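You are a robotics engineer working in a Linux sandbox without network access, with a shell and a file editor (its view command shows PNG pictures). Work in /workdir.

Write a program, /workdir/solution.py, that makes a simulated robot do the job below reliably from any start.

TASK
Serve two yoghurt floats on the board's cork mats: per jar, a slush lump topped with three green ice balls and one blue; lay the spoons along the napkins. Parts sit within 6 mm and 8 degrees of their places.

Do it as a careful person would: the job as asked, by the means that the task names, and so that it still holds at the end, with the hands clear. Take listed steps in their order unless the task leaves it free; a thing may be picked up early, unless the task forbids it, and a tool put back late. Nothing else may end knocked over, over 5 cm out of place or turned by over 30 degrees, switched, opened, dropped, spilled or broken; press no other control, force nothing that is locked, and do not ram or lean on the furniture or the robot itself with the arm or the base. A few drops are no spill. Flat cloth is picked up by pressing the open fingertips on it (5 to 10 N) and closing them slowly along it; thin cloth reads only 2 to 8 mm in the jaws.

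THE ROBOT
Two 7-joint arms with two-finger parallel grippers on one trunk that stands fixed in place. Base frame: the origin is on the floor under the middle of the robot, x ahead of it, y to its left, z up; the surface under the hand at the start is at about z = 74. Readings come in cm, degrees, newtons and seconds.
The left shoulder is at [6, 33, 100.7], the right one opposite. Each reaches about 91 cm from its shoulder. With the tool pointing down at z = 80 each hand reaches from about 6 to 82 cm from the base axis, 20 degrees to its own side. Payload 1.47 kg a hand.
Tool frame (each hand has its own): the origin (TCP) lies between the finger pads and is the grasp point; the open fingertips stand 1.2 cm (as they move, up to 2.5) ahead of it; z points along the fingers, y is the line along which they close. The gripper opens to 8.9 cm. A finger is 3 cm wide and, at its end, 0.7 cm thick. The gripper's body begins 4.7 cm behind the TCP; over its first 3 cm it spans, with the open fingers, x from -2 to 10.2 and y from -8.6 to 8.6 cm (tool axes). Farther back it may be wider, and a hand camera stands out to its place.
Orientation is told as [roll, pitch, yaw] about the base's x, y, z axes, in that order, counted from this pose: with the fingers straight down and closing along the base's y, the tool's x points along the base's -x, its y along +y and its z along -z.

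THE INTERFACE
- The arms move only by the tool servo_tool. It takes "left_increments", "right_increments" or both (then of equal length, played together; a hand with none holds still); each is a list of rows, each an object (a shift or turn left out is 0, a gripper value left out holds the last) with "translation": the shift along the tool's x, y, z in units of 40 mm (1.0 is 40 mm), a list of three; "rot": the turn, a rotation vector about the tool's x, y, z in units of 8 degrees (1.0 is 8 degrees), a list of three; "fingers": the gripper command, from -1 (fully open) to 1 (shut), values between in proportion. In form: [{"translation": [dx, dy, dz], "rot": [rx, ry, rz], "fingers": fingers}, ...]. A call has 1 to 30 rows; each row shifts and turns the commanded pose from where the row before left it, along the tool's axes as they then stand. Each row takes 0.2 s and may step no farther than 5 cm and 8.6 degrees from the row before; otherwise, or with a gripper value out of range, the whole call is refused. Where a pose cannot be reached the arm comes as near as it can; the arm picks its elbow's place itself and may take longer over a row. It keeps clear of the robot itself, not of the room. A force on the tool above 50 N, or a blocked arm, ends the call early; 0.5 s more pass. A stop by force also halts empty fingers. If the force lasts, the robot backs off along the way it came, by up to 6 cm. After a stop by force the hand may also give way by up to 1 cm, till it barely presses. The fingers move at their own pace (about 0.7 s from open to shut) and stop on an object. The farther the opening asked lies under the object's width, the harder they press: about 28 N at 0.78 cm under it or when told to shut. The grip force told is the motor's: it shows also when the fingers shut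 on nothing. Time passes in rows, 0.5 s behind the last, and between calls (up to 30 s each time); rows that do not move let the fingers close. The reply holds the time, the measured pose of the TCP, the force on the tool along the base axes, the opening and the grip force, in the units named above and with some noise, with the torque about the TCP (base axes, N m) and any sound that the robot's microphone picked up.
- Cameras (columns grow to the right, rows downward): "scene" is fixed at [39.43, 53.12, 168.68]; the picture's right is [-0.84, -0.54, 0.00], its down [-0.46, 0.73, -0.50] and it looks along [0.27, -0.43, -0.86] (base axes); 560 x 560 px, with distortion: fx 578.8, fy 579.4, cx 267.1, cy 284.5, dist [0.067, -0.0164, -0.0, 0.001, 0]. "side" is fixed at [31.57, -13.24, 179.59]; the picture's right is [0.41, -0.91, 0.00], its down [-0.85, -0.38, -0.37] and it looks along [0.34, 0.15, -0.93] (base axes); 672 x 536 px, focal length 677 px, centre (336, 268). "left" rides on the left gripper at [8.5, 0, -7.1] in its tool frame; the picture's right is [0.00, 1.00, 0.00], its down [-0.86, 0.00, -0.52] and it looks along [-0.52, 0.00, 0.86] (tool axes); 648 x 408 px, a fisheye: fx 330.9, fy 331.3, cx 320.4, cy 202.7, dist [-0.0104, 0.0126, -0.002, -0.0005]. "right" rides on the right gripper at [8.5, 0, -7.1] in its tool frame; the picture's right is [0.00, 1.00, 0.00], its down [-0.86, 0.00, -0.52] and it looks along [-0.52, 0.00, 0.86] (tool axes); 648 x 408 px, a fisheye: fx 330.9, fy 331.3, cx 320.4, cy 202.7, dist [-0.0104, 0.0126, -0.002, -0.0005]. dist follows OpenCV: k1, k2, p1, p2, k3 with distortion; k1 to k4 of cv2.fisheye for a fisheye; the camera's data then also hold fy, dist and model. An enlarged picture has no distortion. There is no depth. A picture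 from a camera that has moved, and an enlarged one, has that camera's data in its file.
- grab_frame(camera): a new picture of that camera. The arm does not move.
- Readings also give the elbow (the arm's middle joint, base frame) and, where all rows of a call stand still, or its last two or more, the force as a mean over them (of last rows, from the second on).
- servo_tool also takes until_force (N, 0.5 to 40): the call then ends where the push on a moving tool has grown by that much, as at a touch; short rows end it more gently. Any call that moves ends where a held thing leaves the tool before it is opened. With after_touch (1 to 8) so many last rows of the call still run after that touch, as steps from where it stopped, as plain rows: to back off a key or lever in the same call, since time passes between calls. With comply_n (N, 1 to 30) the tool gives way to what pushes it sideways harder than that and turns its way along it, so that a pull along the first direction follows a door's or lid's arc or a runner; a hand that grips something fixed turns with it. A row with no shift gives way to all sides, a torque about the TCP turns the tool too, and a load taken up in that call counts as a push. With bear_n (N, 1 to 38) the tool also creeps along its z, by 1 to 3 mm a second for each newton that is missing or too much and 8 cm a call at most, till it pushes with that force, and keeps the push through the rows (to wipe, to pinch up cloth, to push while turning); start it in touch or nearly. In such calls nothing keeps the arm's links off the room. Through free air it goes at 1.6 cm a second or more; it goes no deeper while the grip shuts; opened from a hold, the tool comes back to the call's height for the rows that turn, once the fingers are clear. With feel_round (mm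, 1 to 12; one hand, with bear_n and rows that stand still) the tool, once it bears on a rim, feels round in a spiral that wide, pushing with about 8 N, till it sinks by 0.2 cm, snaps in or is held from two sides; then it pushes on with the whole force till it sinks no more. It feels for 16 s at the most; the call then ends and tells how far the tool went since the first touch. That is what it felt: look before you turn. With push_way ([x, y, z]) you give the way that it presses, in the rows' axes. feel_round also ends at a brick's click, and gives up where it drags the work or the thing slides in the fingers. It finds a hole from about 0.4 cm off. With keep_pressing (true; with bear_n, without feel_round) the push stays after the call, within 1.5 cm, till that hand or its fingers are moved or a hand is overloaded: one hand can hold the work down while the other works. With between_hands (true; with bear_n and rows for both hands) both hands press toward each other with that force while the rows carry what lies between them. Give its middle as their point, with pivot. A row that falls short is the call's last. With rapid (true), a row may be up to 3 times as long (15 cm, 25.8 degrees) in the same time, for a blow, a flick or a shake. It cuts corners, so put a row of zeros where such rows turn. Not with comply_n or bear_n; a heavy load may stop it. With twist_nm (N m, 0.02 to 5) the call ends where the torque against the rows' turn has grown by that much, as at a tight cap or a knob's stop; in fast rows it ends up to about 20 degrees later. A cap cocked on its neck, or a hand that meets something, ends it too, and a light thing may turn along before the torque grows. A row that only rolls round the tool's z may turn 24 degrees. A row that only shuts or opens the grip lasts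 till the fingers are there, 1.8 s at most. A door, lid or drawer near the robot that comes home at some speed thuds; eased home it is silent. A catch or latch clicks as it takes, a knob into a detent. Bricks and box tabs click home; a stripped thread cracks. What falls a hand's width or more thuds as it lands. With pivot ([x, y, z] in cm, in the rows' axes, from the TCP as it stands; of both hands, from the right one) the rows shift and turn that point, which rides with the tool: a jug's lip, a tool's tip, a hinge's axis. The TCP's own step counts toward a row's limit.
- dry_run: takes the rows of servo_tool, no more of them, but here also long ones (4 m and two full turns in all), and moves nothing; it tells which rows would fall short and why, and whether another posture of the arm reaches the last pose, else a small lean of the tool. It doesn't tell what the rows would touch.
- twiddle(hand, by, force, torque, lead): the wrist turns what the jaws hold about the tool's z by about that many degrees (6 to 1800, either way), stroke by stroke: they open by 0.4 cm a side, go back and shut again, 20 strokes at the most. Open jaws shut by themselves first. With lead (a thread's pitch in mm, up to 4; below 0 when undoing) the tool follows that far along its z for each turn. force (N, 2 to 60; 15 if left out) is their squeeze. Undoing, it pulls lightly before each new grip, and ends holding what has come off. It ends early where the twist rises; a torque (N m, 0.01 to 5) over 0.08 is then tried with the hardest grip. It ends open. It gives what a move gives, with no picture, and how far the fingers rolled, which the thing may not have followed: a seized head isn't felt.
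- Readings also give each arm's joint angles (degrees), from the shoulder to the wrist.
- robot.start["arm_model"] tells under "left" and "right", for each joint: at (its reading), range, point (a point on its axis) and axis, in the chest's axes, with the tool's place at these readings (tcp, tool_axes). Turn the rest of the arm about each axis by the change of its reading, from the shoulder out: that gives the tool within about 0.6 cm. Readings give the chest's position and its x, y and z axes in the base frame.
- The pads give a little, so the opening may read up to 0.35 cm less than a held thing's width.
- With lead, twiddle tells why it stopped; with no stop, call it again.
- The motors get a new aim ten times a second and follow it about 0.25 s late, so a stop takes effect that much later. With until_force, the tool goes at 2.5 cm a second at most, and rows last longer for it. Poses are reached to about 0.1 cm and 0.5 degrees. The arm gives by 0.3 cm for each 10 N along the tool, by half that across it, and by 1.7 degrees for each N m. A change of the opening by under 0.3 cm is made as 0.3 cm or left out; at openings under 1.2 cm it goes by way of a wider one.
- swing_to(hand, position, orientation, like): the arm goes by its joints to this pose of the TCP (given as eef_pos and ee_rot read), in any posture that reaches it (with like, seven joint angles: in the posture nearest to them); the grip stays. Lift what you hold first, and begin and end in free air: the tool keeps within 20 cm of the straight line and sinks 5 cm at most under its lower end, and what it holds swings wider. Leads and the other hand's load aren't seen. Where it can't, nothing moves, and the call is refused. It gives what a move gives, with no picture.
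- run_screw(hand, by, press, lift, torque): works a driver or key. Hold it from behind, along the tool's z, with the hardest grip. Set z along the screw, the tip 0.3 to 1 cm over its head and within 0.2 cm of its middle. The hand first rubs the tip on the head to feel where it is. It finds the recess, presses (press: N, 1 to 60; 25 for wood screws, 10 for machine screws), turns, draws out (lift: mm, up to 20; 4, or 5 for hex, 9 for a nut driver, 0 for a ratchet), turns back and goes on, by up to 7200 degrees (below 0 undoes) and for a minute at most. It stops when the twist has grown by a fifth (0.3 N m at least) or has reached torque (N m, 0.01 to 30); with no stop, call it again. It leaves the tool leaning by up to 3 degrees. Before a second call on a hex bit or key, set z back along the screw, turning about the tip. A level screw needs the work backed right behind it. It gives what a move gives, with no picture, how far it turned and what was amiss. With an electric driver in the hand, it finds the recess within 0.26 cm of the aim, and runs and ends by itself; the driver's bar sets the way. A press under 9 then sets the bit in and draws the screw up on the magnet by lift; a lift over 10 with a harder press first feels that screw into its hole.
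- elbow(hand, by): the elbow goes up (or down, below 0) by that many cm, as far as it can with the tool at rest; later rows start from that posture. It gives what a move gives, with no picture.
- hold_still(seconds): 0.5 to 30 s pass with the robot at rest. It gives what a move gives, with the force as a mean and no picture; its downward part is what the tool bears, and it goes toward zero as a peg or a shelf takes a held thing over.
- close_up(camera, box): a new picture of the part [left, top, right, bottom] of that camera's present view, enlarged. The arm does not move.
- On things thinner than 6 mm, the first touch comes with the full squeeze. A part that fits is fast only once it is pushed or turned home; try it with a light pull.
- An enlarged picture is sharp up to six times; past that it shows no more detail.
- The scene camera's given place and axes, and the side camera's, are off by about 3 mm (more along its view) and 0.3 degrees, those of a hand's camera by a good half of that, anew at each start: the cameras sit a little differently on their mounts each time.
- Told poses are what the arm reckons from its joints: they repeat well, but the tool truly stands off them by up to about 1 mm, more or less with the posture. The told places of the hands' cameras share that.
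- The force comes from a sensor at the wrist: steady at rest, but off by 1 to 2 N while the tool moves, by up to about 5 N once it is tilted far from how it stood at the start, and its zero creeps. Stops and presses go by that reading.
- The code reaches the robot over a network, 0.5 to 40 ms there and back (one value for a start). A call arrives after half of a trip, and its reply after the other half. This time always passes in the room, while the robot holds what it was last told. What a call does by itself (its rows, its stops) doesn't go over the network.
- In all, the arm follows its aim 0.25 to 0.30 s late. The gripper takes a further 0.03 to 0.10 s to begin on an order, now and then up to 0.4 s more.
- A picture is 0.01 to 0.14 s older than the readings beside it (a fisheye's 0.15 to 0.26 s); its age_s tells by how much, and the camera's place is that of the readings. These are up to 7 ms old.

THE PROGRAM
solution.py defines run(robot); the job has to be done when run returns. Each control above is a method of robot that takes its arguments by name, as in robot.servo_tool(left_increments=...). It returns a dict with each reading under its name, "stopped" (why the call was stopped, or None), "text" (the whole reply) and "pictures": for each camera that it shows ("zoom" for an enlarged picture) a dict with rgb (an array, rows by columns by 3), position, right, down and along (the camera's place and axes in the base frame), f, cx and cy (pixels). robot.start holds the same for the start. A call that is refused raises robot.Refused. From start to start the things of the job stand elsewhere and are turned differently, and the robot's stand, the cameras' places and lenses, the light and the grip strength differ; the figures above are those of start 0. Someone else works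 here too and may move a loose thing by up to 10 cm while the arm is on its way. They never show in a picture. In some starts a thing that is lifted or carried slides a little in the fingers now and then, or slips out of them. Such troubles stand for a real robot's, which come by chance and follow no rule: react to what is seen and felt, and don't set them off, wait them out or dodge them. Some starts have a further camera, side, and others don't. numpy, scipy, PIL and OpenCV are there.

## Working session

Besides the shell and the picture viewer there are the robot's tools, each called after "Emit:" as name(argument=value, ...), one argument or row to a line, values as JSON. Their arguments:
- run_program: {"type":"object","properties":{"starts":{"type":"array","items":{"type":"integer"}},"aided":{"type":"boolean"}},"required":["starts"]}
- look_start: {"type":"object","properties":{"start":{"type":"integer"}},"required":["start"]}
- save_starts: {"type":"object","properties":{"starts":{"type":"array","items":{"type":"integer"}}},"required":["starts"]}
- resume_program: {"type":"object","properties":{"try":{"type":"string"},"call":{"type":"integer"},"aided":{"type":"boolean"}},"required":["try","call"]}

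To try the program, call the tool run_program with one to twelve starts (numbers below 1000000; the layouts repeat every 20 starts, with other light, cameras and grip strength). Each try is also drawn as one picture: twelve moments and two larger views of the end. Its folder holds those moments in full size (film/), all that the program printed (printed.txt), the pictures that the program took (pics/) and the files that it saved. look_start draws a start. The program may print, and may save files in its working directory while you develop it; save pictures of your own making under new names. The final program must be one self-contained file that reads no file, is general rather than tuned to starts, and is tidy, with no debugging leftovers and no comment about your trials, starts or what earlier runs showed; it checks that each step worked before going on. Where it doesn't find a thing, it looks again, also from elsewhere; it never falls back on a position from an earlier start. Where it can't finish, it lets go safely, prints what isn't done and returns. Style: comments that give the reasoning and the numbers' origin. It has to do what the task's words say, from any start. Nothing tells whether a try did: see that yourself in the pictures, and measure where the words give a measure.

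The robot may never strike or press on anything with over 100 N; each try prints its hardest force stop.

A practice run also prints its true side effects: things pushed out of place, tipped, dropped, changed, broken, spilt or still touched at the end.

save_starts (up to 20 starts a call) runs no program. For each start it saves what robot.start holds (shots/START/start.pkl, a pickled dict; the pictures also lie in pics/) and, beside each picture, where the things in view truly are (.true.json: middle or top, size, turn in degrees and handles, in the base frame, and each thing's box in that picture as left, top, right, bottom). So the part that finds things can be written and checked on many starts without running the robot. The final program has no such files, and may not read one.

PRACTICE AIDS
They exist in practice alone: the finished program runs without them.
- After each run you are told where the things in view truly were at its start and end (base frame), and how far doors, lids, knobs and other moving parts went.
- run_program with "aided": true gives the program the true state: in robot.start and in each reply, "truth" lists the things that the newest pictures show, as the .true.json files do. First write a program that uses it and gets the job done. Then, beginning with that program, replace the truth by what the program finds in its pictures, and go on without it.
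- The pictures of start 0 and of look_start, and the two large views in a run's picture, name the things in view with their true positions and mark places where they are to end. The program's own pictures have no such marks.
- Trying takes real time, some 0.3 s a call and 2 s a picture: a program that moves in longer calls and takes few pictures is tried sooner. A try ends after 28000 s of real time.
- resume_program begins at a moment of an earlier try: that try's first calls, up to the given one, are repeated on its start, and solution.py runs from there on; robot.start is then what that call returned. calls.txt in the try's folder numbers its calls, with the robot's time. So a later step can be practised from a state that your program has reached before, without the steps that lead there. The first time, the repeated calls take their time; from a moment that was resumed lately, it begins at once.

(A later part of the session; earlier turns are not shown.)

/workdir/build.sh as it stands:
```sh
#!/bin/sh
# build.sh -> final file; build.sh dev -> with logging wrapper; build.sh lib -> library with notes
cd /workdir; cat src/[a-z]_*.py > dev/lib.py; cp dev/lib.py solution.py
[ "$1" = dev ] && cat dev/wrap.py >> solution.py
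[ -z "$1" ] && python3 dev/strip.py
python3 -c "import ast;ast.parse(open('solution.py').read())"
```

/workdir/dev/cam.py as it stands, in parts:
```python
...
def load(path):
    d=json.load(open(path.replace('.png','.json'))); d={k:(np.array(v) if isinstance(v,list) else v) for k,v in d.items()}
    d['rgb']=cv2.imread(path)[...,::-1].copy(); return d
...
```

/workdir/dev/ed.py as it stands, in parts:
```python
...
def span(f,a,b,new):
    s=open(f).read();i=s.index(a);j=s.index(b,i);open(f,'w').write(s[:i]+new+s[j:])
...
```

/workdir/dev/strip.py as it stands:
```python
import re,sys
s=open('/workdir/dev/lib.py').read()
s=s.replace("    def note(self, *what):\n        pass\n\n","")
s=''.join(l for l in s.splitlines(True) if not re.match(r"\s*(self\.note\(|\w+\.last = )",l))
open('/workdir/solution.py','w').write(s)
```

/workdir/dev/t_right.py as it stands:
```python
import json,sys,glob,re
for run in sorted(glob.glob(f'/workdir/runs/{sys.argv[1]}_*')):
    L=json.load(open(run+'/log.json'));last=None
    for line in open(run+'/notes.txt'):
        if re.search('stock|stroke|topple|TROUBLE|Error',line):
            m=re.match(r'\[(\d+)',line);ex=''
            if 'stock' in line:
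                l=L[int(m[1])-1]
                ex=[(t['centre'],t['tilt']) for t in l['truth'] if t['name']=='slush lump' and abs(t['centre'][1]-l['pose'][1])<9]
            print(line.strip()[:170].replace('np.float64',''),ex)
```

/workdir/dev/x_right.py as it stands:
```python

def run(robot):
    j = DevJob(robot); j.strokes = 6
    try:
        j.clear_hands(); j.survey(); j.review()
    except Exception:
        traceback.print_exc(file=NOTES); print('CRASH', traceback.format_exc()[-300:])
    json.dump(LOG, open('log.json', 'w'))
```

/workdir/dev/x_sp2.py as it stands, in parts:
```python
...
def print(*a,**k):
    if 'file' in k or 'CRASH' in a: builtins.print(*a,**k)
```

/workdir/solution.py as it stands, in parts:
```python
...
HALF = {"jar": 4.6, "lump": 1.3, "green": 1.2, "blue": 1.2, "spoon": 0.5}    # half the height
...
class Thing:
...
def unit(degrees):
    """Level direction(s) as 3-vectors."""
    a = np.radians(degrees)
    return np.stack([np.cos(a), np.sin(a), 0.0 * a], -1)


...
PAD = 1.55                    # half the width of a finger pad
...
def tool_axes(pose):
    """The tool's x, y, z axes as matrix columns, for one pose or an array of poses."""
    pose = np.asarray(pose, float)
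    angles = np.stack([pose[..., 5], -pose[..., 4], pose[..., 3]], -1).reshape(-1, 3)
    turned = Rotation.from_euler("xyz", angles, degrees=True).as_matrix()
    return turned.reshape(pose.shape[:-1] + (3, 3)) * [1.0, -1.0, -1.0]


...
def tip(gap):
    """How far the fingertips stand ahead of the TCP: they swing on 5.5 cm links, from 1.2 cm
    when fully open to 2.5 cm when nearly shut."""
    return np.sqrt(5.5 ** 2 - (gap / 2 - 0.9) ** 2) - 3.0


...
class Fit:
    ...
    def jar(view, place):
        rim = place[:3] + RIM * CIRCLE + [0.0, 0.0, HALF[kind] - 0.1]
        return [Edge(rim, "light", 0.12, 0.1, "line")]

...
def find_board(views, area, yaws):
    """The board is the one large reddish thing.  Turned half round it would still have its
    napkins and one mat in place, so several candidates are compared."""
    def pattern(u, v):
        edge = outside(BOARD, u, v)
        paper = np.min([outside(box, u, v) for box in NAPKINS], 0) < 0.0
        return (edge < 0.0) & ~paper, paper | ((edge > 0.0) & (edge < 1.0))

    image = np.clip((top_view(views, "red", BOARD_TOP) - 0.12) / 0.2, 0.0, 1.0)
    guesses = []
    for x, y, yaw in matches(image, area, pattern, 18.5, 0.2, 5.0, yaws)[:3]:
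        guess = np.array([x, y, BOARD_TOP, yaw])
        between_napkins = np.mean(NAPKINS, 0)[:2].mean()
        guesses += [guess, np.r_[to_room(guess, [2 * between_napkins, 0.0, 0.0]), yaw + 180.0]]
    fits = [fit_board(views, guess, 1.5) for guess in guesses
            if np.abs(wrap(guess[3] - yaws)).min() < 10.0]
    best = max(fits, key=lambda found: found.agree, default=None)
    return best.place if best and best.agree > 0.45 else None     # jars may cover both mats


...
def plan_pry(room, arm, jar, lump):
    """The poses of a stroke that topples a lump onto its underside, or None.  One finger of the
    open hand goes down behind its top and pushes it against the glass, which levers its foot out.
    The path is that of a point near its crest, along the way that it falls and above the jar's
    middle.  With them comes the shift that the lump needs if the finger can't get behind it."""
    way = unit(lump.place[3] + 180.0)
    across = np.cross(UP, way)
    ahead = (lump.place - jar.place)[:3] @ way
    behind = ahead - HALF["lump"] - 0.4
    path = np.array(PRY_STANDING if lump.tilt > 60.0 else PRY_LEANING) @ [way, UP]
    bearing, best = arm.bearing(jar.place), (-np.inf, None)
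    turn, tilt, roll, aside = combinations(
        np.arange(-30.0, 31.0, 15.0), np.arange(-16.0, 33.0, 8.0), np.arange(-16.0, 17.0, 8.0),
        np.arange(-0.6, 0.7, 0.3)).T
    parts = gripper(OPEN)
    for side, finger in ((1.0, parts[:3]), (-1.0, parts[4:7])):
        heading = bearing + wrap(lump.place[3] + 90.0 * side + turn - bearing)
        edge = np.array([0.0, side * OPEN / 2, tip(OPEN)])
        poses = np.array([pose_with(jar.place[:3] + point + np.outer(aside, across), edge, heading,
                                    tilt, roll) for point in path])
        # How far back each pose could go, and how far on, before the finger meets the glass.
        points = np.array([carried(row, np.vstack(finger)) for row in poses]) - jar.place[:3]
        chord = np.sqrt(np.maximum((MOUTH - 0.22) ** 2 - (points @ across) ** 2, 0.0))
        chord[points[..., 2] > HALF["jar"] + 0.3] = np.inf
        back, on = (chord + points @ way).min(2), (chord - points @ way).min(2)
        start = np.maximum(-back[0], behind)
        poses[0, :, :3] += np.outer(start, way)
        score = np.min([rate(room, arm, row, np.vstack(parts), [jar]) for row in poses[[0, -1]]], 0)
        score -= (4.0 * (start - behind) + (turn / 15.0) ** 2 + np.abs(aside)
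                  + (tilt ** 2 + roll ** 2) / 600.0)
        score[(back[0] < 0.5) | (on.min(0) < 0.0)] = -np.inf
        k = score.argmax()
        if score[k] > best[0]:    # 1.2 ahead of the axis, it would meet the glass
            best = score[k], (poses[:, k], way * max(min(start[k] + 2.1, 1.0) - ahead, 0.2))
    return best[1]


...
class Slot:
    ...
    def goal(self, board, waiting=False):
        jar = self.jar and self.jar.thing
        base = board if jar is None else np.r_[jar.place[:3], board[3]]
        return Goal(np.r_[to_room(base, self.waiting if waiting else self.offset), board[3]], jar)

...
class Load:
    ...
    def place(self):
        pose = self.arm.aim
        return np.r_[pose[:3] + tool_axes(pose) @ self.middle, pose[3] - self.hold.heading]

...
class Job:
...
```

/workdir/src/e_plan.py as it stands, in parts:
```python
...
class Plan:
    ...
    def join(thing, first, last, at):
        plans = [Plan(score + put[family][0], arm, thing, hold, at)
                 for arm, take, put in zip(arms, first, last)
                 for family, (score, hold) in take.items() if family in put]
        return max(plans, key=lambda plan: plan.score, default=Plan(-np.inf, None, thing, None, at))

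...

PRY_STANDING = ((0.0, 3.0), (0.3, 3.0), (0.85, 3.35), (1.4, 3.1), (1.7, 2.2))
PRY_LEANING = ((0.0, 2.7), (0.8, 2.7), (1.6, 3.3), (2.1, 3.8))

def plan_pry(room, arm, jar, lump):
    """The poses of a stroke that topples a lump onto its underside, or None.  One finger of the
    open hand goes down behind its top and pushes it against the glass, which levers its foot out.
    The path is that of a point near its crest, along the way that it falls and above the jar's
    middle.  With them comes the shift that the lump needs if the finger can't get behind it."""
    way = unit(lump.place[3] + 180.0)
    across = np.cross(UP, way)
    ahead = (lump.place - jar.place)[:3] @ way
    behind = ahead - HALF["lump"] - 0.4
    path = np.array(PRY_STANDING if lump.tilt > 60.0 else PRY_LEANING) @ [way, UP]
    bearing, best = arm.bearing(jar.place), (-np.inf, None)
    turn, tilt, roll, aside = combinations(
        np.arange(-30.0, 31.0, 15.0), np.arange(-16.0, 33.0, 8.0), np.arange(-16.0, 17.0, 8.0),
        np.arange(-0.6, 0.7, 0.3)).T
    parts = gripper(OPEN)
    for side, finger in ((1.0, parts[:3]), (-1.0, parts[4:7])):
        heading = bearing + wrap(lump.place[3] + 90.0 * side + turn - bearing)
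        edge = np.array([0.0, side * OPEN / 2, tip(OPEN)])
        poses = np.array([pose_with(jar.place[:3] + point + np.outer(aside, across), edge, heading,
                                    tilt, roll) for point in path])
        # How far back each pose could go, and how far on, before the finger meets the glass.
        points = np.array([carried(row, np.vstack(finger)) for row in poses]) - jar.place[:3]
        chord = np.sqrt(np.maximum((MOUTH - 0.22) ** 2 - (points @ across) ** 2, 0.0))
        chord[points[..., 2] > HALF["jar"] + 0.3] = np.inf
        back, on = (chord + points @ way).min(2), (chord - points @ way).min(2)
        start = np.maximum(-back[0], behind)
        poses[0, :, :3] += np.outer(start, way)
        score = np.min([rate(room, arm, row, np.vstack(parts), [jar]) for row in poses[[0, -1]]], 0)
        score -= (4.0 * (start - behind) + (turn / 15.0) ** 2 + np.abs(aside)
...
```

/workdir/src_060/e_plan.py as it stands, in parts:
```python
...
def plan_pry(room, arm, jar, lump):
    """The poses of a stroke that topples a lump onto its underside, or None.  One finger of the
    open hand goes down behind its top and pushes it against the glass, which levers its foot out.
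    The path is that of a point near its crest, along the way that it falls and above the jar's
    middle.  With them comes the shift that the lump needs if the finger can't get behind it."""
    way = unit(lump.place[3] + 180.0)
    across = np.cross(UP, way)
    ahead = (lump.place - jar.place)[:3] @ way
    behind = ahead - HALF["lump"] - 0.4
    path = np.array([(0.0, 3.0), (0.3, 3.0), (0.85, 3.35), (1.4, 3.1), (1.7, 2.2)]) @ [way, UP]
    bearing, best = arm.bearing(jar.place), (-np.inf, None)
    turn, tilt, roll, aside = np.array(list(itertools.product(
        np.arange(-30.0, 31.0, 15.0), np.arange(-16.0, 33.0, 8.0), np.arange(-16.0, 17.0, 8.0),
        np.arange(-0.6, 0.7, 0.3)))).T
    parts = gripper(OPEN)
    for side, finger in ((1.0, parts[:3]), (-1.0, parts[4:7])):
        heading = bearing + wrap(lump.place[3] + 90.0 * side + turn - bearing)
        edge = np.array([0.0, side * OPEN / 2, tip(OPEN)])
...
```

```bash
cd /workdir && cat > /tmp/t.py <<'EOF'
import sys;sys.path.insert(0,'dev');from ed import *
sub(E_,"""        poses[0, :, :3] += np.outer(start, way)
""","""        short = np.maximum(-on, 0.0)
        poses[..., :3] += np.vstack([start, -short[1:]])[..., None] * way
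""")
sub(E_,"""        score -= (4.0 * (start - behind) + (turn / 15.0) ** 2 + np.abs(aside)
""","""        score -= (4.0 * (start - behind + short.sum(0)) + (turn / 15.0) ** 2 + np.abs(aside)
""")
sub(E_,"""        score[(back[0] < 0.5) | (on.min(0) < 0.0)] = -np.inf
""","""        score[(start > max(behind, -0.5)) | ((back + on).min(0) < 0.1)] = -np.inf
""")
EOF
python3 /tmp/t.py; ./build.sh dev; cat dev/x_right.py >> solution.py; cat > dev/pry2.py <<'EOF'
from d2 import *
import pickle,inspect
class R: pass
src=inspect.getsource(S.plan_pry)
r=R();r.start=pickle.load(open(f'/workdir/shots/2/start.pkl','rb'));job=S.Job(r);room=job.room
room.board=np.r_[65.3,1.7,75.7,-178]
jars=[S.Thing('jar',sl.goal(room.board).place,True) for sl in job.slots[:2]];room.things=list(jars);jar=jars[0]
exec(src.replace("return best[1]","return best"),S.__dict__)
for yaw in (120,135,150,165,180,195,210):
    lump=S.Thing('lump',np.r_[jar.place[:3]+1.2*S.UP-1.0*S.unit(yaw),yaw],True,45)
    ps=[S.plan_pry(room,a,jar,lump) for a in job.arms]
    def d(p):
        P=p[1][0];sides=[np.array([q[:3]+S.tool_axes(q)@[0,s*4.45,S.tip(8.9)]-jar.place[:3] for q in P]) for s in (1,-1)]
        e=min(sides,key=lambda e:np.abs(e[:,:2]).max());return P[0][3:],e@S.unit(yaw+180)
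    print(yaw,*[(round(float(p[0]),1),p[1] and d(p)) for p in ps],flush=True)
EOF
cd dev; python3 pry2.py
```

```text
120 (-inf, None) (-1.6, (array([30., 24.,  0.]), array([-0.7,  0.8,  1.6,  2.1])))
135 (-inf, None) (-2.6, (array([45., 32.,  0.]), array([-0.7,  0.8,  1.6,  2.1])))
150 (-inf, None) (-5.3, (array([45., 32.,  0.]), array([-0.57,  0.8 ,  1.6 ,  1.82])))
165 (-inf, None) (-inf, None)
180 (-inf, None) (-inf, None)
195 (-inf, None) (-inf, None)
210 (-4.9, (array([-45.,  24.,   8.]), array([-0.6 ,  0.8 ,  1.6 ,  1.71]))) (-inf, None)
```

```bash
cd /workdir && cat > /tmp/t.py <<'EOF'
import sys;sys.path.insert(0,'dev');from ed import *
sub(E_,"""    behind = ahead - HALF["lump"] - 0.4
""","""    behind = ahead - (HALF["lump"] + 0.4 if lump.tilt > 60.0 else 1.1)
""")
sub(E_,"start > max(behind, -0.5)","start > max(behind + 0.2, -0.5)")
EOF
python3 /tmp/t.py; ./build.sh dev; cat dev/x_right.py >> solution.py; cd dev; python3 pry2.py
```

```text
120 (-6.6, (array([-0., 24., -8.]), array([-0.04,  0.8 ,  1.6 ,  1.88]))) (-1.2, (array([30., 24., -8.]), array([-0.07,  0.8 ,  1.6 ,  2.1 ])))
135 (-inf, None) (-1.8, (array([45., 24., -8.]), array([-0.07,  0.8 ,  1.6 ,  2.1 ])))
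150 (-inf, None) (-3.6, (array([45., 32.,  0.]), array([-0.1 ,  0.8 ,  1.6 ,  2.05])))
165 (-inf, None) (-7.6, (array([45., 32.,  0.]), array([-0.08,  0.8 ,  1.6 ,  1.81])))
180 (-inf, None) (-inf, None)
195 (-6.5, (array([-45.,  24.,   8.]), array([-0.04,  0.8 ,  1.6 ,  1.88]))) (-inf, None)
210 (-2.4, (array([-45.,  24.,   8.]), array([-0.05,  0.8 ,  1.6 ,  2.1 ]))) (-inf, None)
```

Emit:
resume_program(
  try="runs/061_start2002",
  call=134,
  aided=true,
)

```text
start 2002: the program ran to its end; ended at 421 s after 132 calls; force stops 0; side effects: none; picture: runs/068_start2002/film.png
truly, at the start (base frame, cm): serving board middle [65.3, 1.7, 74.9], turned -178.0 degrees; glass jar middle [61.3, 22.7, 78.6], turned -52.0 degrees; slush lump middle [37.6, 32.0, 75.7], turned -77.0 degrees; float spoon middle [75.5, -23.3, 76.1], turned -91.0 degrees; green ice ball middle [77.5, -10.4, 75.2], turned 55.0 degrees; green ice ball middle [69.7, -9.8, 75.2], turned 2.0 degrees; green ice ball middle [45.1, -33.2, 75.2], turned 90.0 degrees; blue ice ball middle [44.3, -4.3, 75.2], turned 120.0 degrees; glass jar middle [74.4, 24.4, 78.6], turned -44.0 degrees; slush lump middle [39.4, 24.3, 75.7], turned -77.0 degrees; float spoon middle [75.3, -28.5, 76.1], turned -91.0 degrees; green ice ball middle [46.1, -8.8, 75.2], turned -169.0 degrees; green ice ball middle [39.4, 10.9, 75.2], turned 152.0 degrees; green ice ball middle [41.2, -19.3, 75.2], turned -64.0 degrees; blue ice ball middle [62.8, -11.1, 75.2], turned 61.0 degrees; slush dish middle [38.5, 28.1, 74.4], turned -77.0 degrees
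truly, at the end (base frame, cm): serving board middle [65.3, 1.7, 74.9], turned -178.0 degrees; glass jar middle [76.2, 2.1, 79.8], turned -66.0 degrees; slush lump middle [37.6, 32.0, 75.7], turned -77.0 degrees; float spoon middle [75.5, -23.3, 76.1], turned -91.0 degrees; green ice ball middle [77.5, -10.4, 75.2], turned 55.0 degrees; green ice ball middle [69.7, -9.8, 75.2], turned 2.0 degrees; green ice ball middle [45.1, -33.2, 75.2], turned 90.0 degrees; blue ice ball middle [44.3, -4.3, 75.2], turned 120.0 degrees; glass jar middle [60.3, 1.6, 79.8], turned -74.0 degrees; slush lump middle [76.3, 2.2, 79.9], turned -9.0 degrees; float spoon middle [75.3, -28.5, 76.1], turned -91.0 degrees; green ice ball middle [46.1, -8.8, 75.2], turned -169.0 degrees; green ice ball middle [39.4, 10.9, 75.2], turned 152.0 degrees; green ice ball middle [41.2, -19.3, 75.2], turned -64.0 degrees; blue ice ball middle [62.8, -11.1, 75.2], turned 61.0 degrees; ice ball mould middle [55.5, -24.0, 74.4], turned -90.0 degrees
```

```bash
cd /workdir/dev && python3 t_right.py 068
```

```text
[10 t231] stock [ 0.95 -0.69] off 1.18 [((146.74809094932633), 35.0)] [([77.0, 1.6, 80.9], 50)]
[10 t231] topple [(147, 35.0)] None 
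[11 t244] stock [ 0.96 -0.7 ] off 1.18 [((146.45146332339067), 35.0)] [([77.0, 1.6, 80.9], 50)]
[11 t244] topple [(146, 35.0)] (array([41.45, 24.  , -8.  ]), array([ 0.17, -0.11,  0.  ])) 
[12 t276] stock [ 0.78 -0.59] off 0.98 [((168.50261932320436), 45.0)] [([77.1, 1.6, 80.9], 45)]
[12 t276] topple [(169, 45.0)] (array([48.5, 32. ,  0. ]), array([ 0.2 , -0.04,  0.  ])) 
[13 t307] stock [ 0.79 -0.48] off 0.93 [((171.85795844358861), 45.0)] [([77.1, 1.7, 80.9], 43)]
[13 t307] topple [(172, 45.0)] (array([51.86, 32.  ,  0.  ]), array([ 0.2 , -0.03,  0.  ])) 
[14 t341] stock [ 0.83 -0.35] off 0.91 [((143.95416938756168), 45.0)] [([77.1, 1.7, 80.9], 41)]
[14 t341] topple [(144, 45.0)] (array([38.95, 24.  , -8.  ]), array([ 0.16, -0.12,  0.  ])) 
[15 t371] stock [ 0.83 -0.32] off 0.89 [((140.27600213996698), 45.0)] [([77.1, 1.7, 80.9], 41)]
[15 t371] topple [(140, 45.0)] (array([50.28, 32.  ,  0.  ]), array([ 0.15, -0.13,  0.  ])) 
[16 t405] stock [0.1  0.06] off 0.12 [] [([76.3, 2.2, 79.9], 0)]
[18 t421] stock off [] [([76.3, 2.2, 79.9], 0)]
```

```bash
cd /workdir/dev && for r in 060 065; do python3 t_right.py $r 2>/dev/null| grep -B1 -A3 topple | cut -c1-150; done; python3 - <<'EOF'
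import json,re,glob
for run in ('060_start1014','060_start993'):
    L=json.load(open(f'/workdir/runs/{run}/log.json'));print(run)
    ls=open(f'/workdir/runs/{run}/notes.txt').readlines()
    for i,l in enumerate(ls):
        if 'topple' in l: print(''.join(x[:130].rstrip()+'\n' for x in ls[i:i+4] if 'rim' not in x).replace('np.float64',''))
EOF
```

```text
[22 t187] stock [1.02 0.2 ] off 1.04 [((191.02667610863816), 35.0)] [([46.4, 9.1, 80.9], 42)]
[22 t187] topple [(191, 35.0)] (array([-78.97,   0.  ,   8.  ]), array([0.2 , 0.04, 0.  ])) 
[23 t220] stock [ 0.79 -0.22] off 0.82 [] [([46.2, 8.6, 79.9], 0)]
[23 t234] stroke True [-106.6    0.     0. ] [-0.75  0.2   0.  ] -0.09 
[24 t242] stock [0.06 0.03] off 0.06 [] [([45.5, 8.9, 79.9], 0)]
[28 t278] stock [-0.96  0.17] off 0.98 [((-12.642536455055433), 57.0)] [([60.4, 9.0, 81.0], 53), ([45.5, 8.9, 79.9], 0)]
[28 t278] topple [(-13, 57.0)] (array([-102.64,    0.  ,   -8.  ]), array([-0.2 ,  0.04,  0.  ])) 
[29 t312] stock [0.1  0.09] off 0.14 [] [([61.6, 8.9, 79.9], 0), ([45.5, 8.9, 79.9], 0)]
[33 t359] stock [-0.17 -0.01] [-1.03  1.1 ] off 0.17 0.23 [] [([61.6, 8.9, 79.9], 0), ([45.5, 8.9, 79.9], 0)]
[33 t371] stroke True [-13.32   8.     0.  ] [-0.8  0.7  0. ] -0.1 
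[27 t262] stock [0.19 0.84] off 0.86 [((263.5715925843502), 45.0)] [([61.1, -5.7, 80.9], 44)]
[27 t262] topple [(264, 45.0)] (array([-6.43,  0.  ,  8.  ]), array([0.02, 0.2 , 0.  ])) 
[28 t296] stock [0.08 0.91] off 0.92 [] [([61.0, -5.7, 79.9], 0)]
[28 t308] stroke True [-5.84  0.    0.  ] [ 0.  -0.8  0. ] -0.07 
[29 t317] stock [0.04 0.24] off 0.25 [] [([60.9, -6.4, 79.9], 0)]
--
[27 t258] stock [-0.47 -0.57] off 0.74 [((66.31708921796945), 90.0)] [([60.4, -7.3, 81.0], 84)]
[29 t271] topple [(246, 90.0), (247, 90.0), (246, 90.0)] (array([-23.68,   0.  ,   0.  ]), array([0.55, 1.25, 0.  ])) 
[29 t289] stroke on crest 0.61 
[30 t299] stock [0.36 0.72] off 0.81 [] [([61.3, -5.8, 79.9], 0)]
[30 t311] stroke True [-20.75   0.     0.  ] [-0.35 -0.7   0.  ] -0.07 
060_start1014
[22 t187] topple [(191, 35.0)] (array([-78.97,   0.  ,   8.  ]), array([0.2 , 0.04, 0.  ]))
[23 t220] stock [ 0.79 -0.22] off 0.82 []
[23 t234] stroke True [-106.6    0.     0. ] [-0.75  0.2   0.  ] -0.09

[28 t278] topple [(-13, 57.0)] (array([-102.64,    0.  ,   -8.  ]), array([-0.2 ,  0.04,  0.  ]))
[29 t312] stock [0.1  0.09] off 0.14 []
[29 t312] plan green ball in jar 1 right [ 69.78 -42.46  75.2   -0.01] None 345.0 0.0 -0.0

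060_start993
[22 t191] topple [(283, 35.0)] (array([13.47,  0.  ,  0.  ]), array([-0.05,  0.19,  0.  ]))
[23 t229] stock [ 0.18 -0.05] off 0.18 []
[23 t229] plan lump in jar 2 left [44.29 35.03 75.75  0.04] 0.0 0.0 0.0 -0.0
```

```bash
cd /workdir && cp src/e_plan.py /tmp/e_rise.py && cat > /tmp/t.py <<'EOF'
import sys;sys.path.insert(0,'dev');from ed import *
sub(E_,"""PRY_STANDING if lump.tilt > 60.0 else PRY_LEANING""","PRY_STANDING")
sub(E_,"""        # How far back each pose could go""","""        poses[..., 2] += PAD * np.abs(np.sin(np.radians(tilt)))       # its lowest corner leads
        # How far back each pose could go""")
EOF
python3 /tmp/t.py; ./build.sh dev; cat dev/x_right.py >> solution.py
```

```text
(no output)
```

Emit:
resume_program(
  try="runs/061_start2002",
  call=134,
  aided=true,
)

```text
start 2002: the program ran to its end; ended at 299 s after 73 calls; force stops 0; side effects: none; picture: runs/069_start2002/film.png
truly, at the start (base frame, cm): serving board middle [65.3, 1.7, 74.9], turned -178.0 degrees; glass jar middle [61.3, 22.7, 78.6], turned -52.0 degrees; slush lump middle [37.6, 32.0, 75.7], turned -77.0 degrees; float spoon middle [75.5, -23.3, 76.1], turned -91.0 degrees; green ice ball middle [77.5, -10.4, 75.2], turned 55.0 degrees; green ice ball middle [69.7, -9.8, 75.2], turned 2.0 degrees; green ice ball middle [45.1, -33.2, 75.2], turned 90.0 degrees; blue ice ball middle [44.3, -4.3, 75.2], turned 120.0 degrees; glass jar middle [74.4, 24.4, 78.6], turned -44.0 degrees; slush lump middle [39.4, 24.3, 75.7], turned -77.0 degrees; float spoon middle [75.3, -28.5, 76.1], turned -91.0 degrees; green ice ball middle [46.1, -8.8, 75.2], turned -169.0 degrees; green ice ball middle [39.4, 10.9, 75.2], turned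 152.0 degrees; green ice ball middle [41.2, -19.3, 75.2], turned -64.0 degrees; blue ice ball middle [62.8, -11.1, 75.2], turned 61.0 degrees; slush dish middle [38.5, 28.1, 74.4], turned -77.0 degrees
truly, at the end (base frame, cm): serving board middle [65.3, 1.7, 74.9], turned -178.0 degrees; glass jar middle [76.2, 2.2, 79.8], turned -67.0 degrees; slush lump middle [37.6, 32.0, 75.7], turned -77.0 degrees; float spoon middle [75.5, -23.3, 76.1], turned -91.0 degrees; green ice ball middle [77.5, -10.4, 75.2], turned 55.0 degrees; green ice ball middle [69.7, -9.8, 75.2], turned 2.0 degrees; green ice ball middle [45.1, -33.2, 75.2], turned 90.0 degrees; blue ice ball middle [44.3, -4.3, 75.2], turned 120.0 degrees; glass jar middle [60.3, 1.6, 79.8], turned -74.0 degrees; slush lump middle [76.2, 2.0, 79.9], turned -43.0 degrees; float spoon middle [75.3, -28.5, 76.1], turned -91.0 degrees; green ice ball middle [46.1, -8.8, 75.2], turned -169.0 degrees; green ice ball middle [39.4, 10.9, 75.2], turned 152.0 degrees; green ice ball middle [41.2, -19.3, 75.2], turned -64.0 degrees; blue ice ball middle [62.8, -11.1, 75.2], turned 61.0 degrees; ice ball mould middle [55.5, -24.0, 74.4], turned -90.0 degrees
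```

```bash
cd /workdir/dev && python3 t_right.py 069
```

```text
[10 t232] stock [ 0.94 -0.69] off 1.17 [((146.60454235561892), 35.0)] [([77.0, 1.6, 80.9], 50)]
[10 t232] topple [(147, 35.0)] (array([ 26.6,  24. , -16. ]), array([ 0.17, -0.11,  0.  ])) 
[11 t262] stock [ 0.35 -0.88] off 0.95 [] [([76.6, 1.3, 79.9], 0)]
[11 t279] stroke True [ 66.24   0.   -16.  ] [-0.25  0.75  0.  ] -0.22 
[12 t290] stock [-0.01 -0.15] off 0.15 [] [([76.2, 2.0, 79.9], 0)]
[14 t299] stock off [] [([76.2, 2.0, 79.9], 0)]
```

```bash
cd /workdir && cat > /tmp/t.py <<'EOF'
import sys;sys.path.insert(0,'dev');from ed import *
span(E_,"PRY_STANDING = ","def plan_pry(","")
sub(E_,"np.array(PRY_STANDING)","np.array([(0.0, 3.0), (0.3, 3.0), (0.85, 3.35), (1.4, 3.1), (1.7, 2.2)])")
sub(E_,"""    ahead = (lump.place - jar.place)[:3] @ way
    behind = ahead - (HALF["lump"] + 0.4 if lump.tilt > 60.0 else 1.1)
""","""    ahead, leaning = (lump.place - jar.place)[:3] @ way, lump.tilt < 60.0
    behind = ahead - (1.1 if leaning else HALF["lump"] + 0.4)
""")
sub(E_,"""        poses[..., 2] += PAD * np.abs(np.sin(np.radians(tilt)))       # its lowest corner leads
""","""        # A slanting top is met by the pad's lowest corner; pushed lower down, it would wedge.
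        poses[..., 2] += leaning * PAD * np.abs(np.sin(np.radians(tilt)))
""")
sub(E_,"""        score[(start > max(behind + 0.2, -0.5)) | ((back + on).min(0) < 0.1)] = -np.inf
""","""        fits = ((back + on).min(0) > 0.1) & (short.max(0) < 0.5)
        score[~fits | (start > max(behind + 0.2, -0.5))] = -np.inf
""")
EOF
python3 /tmp/t.py; ./build.sh dev; sed -n '/^def plan_pry/,/^def route/p' src/e_plan.py; cat dev/rep.sh
```

```text
def plan_pry(room, arm, jar, lump):
    """The poses of a stroke that topples a lump onto its underside, or None.  One finger of the
    open hand goes down behind its top and pushes it against the glass, which levers its foot out.
    The path is that of a point near its crest, along the way that it falls and above the jar's
    middle.  With them comes the shift that the lump needs if the finger can't get behind it."""
    way = unit(lump.place[3] + 180.0)
    across = np.cross(UP, way)
    ahead, leaning = (lump.place - jar.place)[:3] @ way, lump.tilt < 60.0
    behind = ahead - (1.1 if leaning else HALF["lump"] + 0.4)
    path = np.array([(0.0, 3.0), (0.3, 3.0), (0.85, 3.35), (1.4, 3.1), (1.7, 2.2)]) @ [way, UP]
    bearing, best = arm.bearing(jar.place), (-np.inf, None)
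    turn, tilt, roll, aside = combinations(
        np.arange(-30.0, 31.0, 15.0), np.arange(-16.0, 33.0, 8.0), np.arange(-16.0, 17.0, 8.0),
        np.arange(-0.6, 0.7, 0.3)).T
    parts = gripper(OPEN)
    for side, finger in ((1.0, parts[:3]), (-1.0, parts[4:7])):
        heading = bearing + wrap(lump.place[3] + 90.0 * side + turn - bearing)
        edge = np.array([0.0, side * OPEN / 2, tip(OPEN)])
        poses = np.array([pose_with(jar.place[:3] + point + np.outer(aside, across), edge, heading,
                                    tilt, roll) for point in path])
        # A slanting top is met by the pad's lowest corner; pushed lower down, it would wedge.
        poses[..., 2] += leaning * PAD * np.abs(np.sin(np.radians(tilt)))
        # How far back each pose could go, and how far on, before the finger meets the glass.
        points = np.array([carried(row, np.vstack(finger)) for row in poses]) - jar.place[:3]
        chord = np.sqrt(np.maximum((MOUTH - 0.22) ** 2 - (points @ across) ** 2, 0.0))
        chord[points[..., 2] > HALF["jar"] + 0.3] = np.inf
        back, on = (chord + points @ way).min(2), (chord - points @ way).min(2)
        start = np.maximum(-back[0], behind)
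        short = np.maximum(-on, 0.0)
        poses[..., :3] += np.vstack([start, -short[1:]])[..., None] * way
        score = np.min([rate(room, arm, row, np.vstack(parts), [jar]) for row in poses[[0, -1]]], 0)
        score -= (4.0 * (start - behind + short.sum(0)) + (turn / 15.0) ** 2 + np.abs(aside)
                  + (tilt ** 2 + roll ** 2) / 600.0)
        fits = ((back + on).min(0) > 0.1) & (short.max(0) < 0.5)
        score[~fits | (start > max(behind + 0.2, -0.5))] = -np.inf
        k = score.argmax()
        if score[k] > best[0]:    # 1.2 ahead of the axis, it would meet the glass
            best = score[k], (poses[:, k], way * max(min(start[k] + 2.1, 1.0) - ahead, 0.2))
    return best[1]


def route(room, arm, goal, cloud, heights, tilts, skip=()):
#!/bin/bash
cd /workdir/dev; R=$(ls -d ../runs/$1_start*); python3 ev.py $R; for r in $R; do grep -E "TROUBLE|short|stuck|servo|no stroke|touch|Error" $r/notes.txt | cut -c1-${2:-170} | head -8 | sed "s|^|${r##*start} |"; done
```

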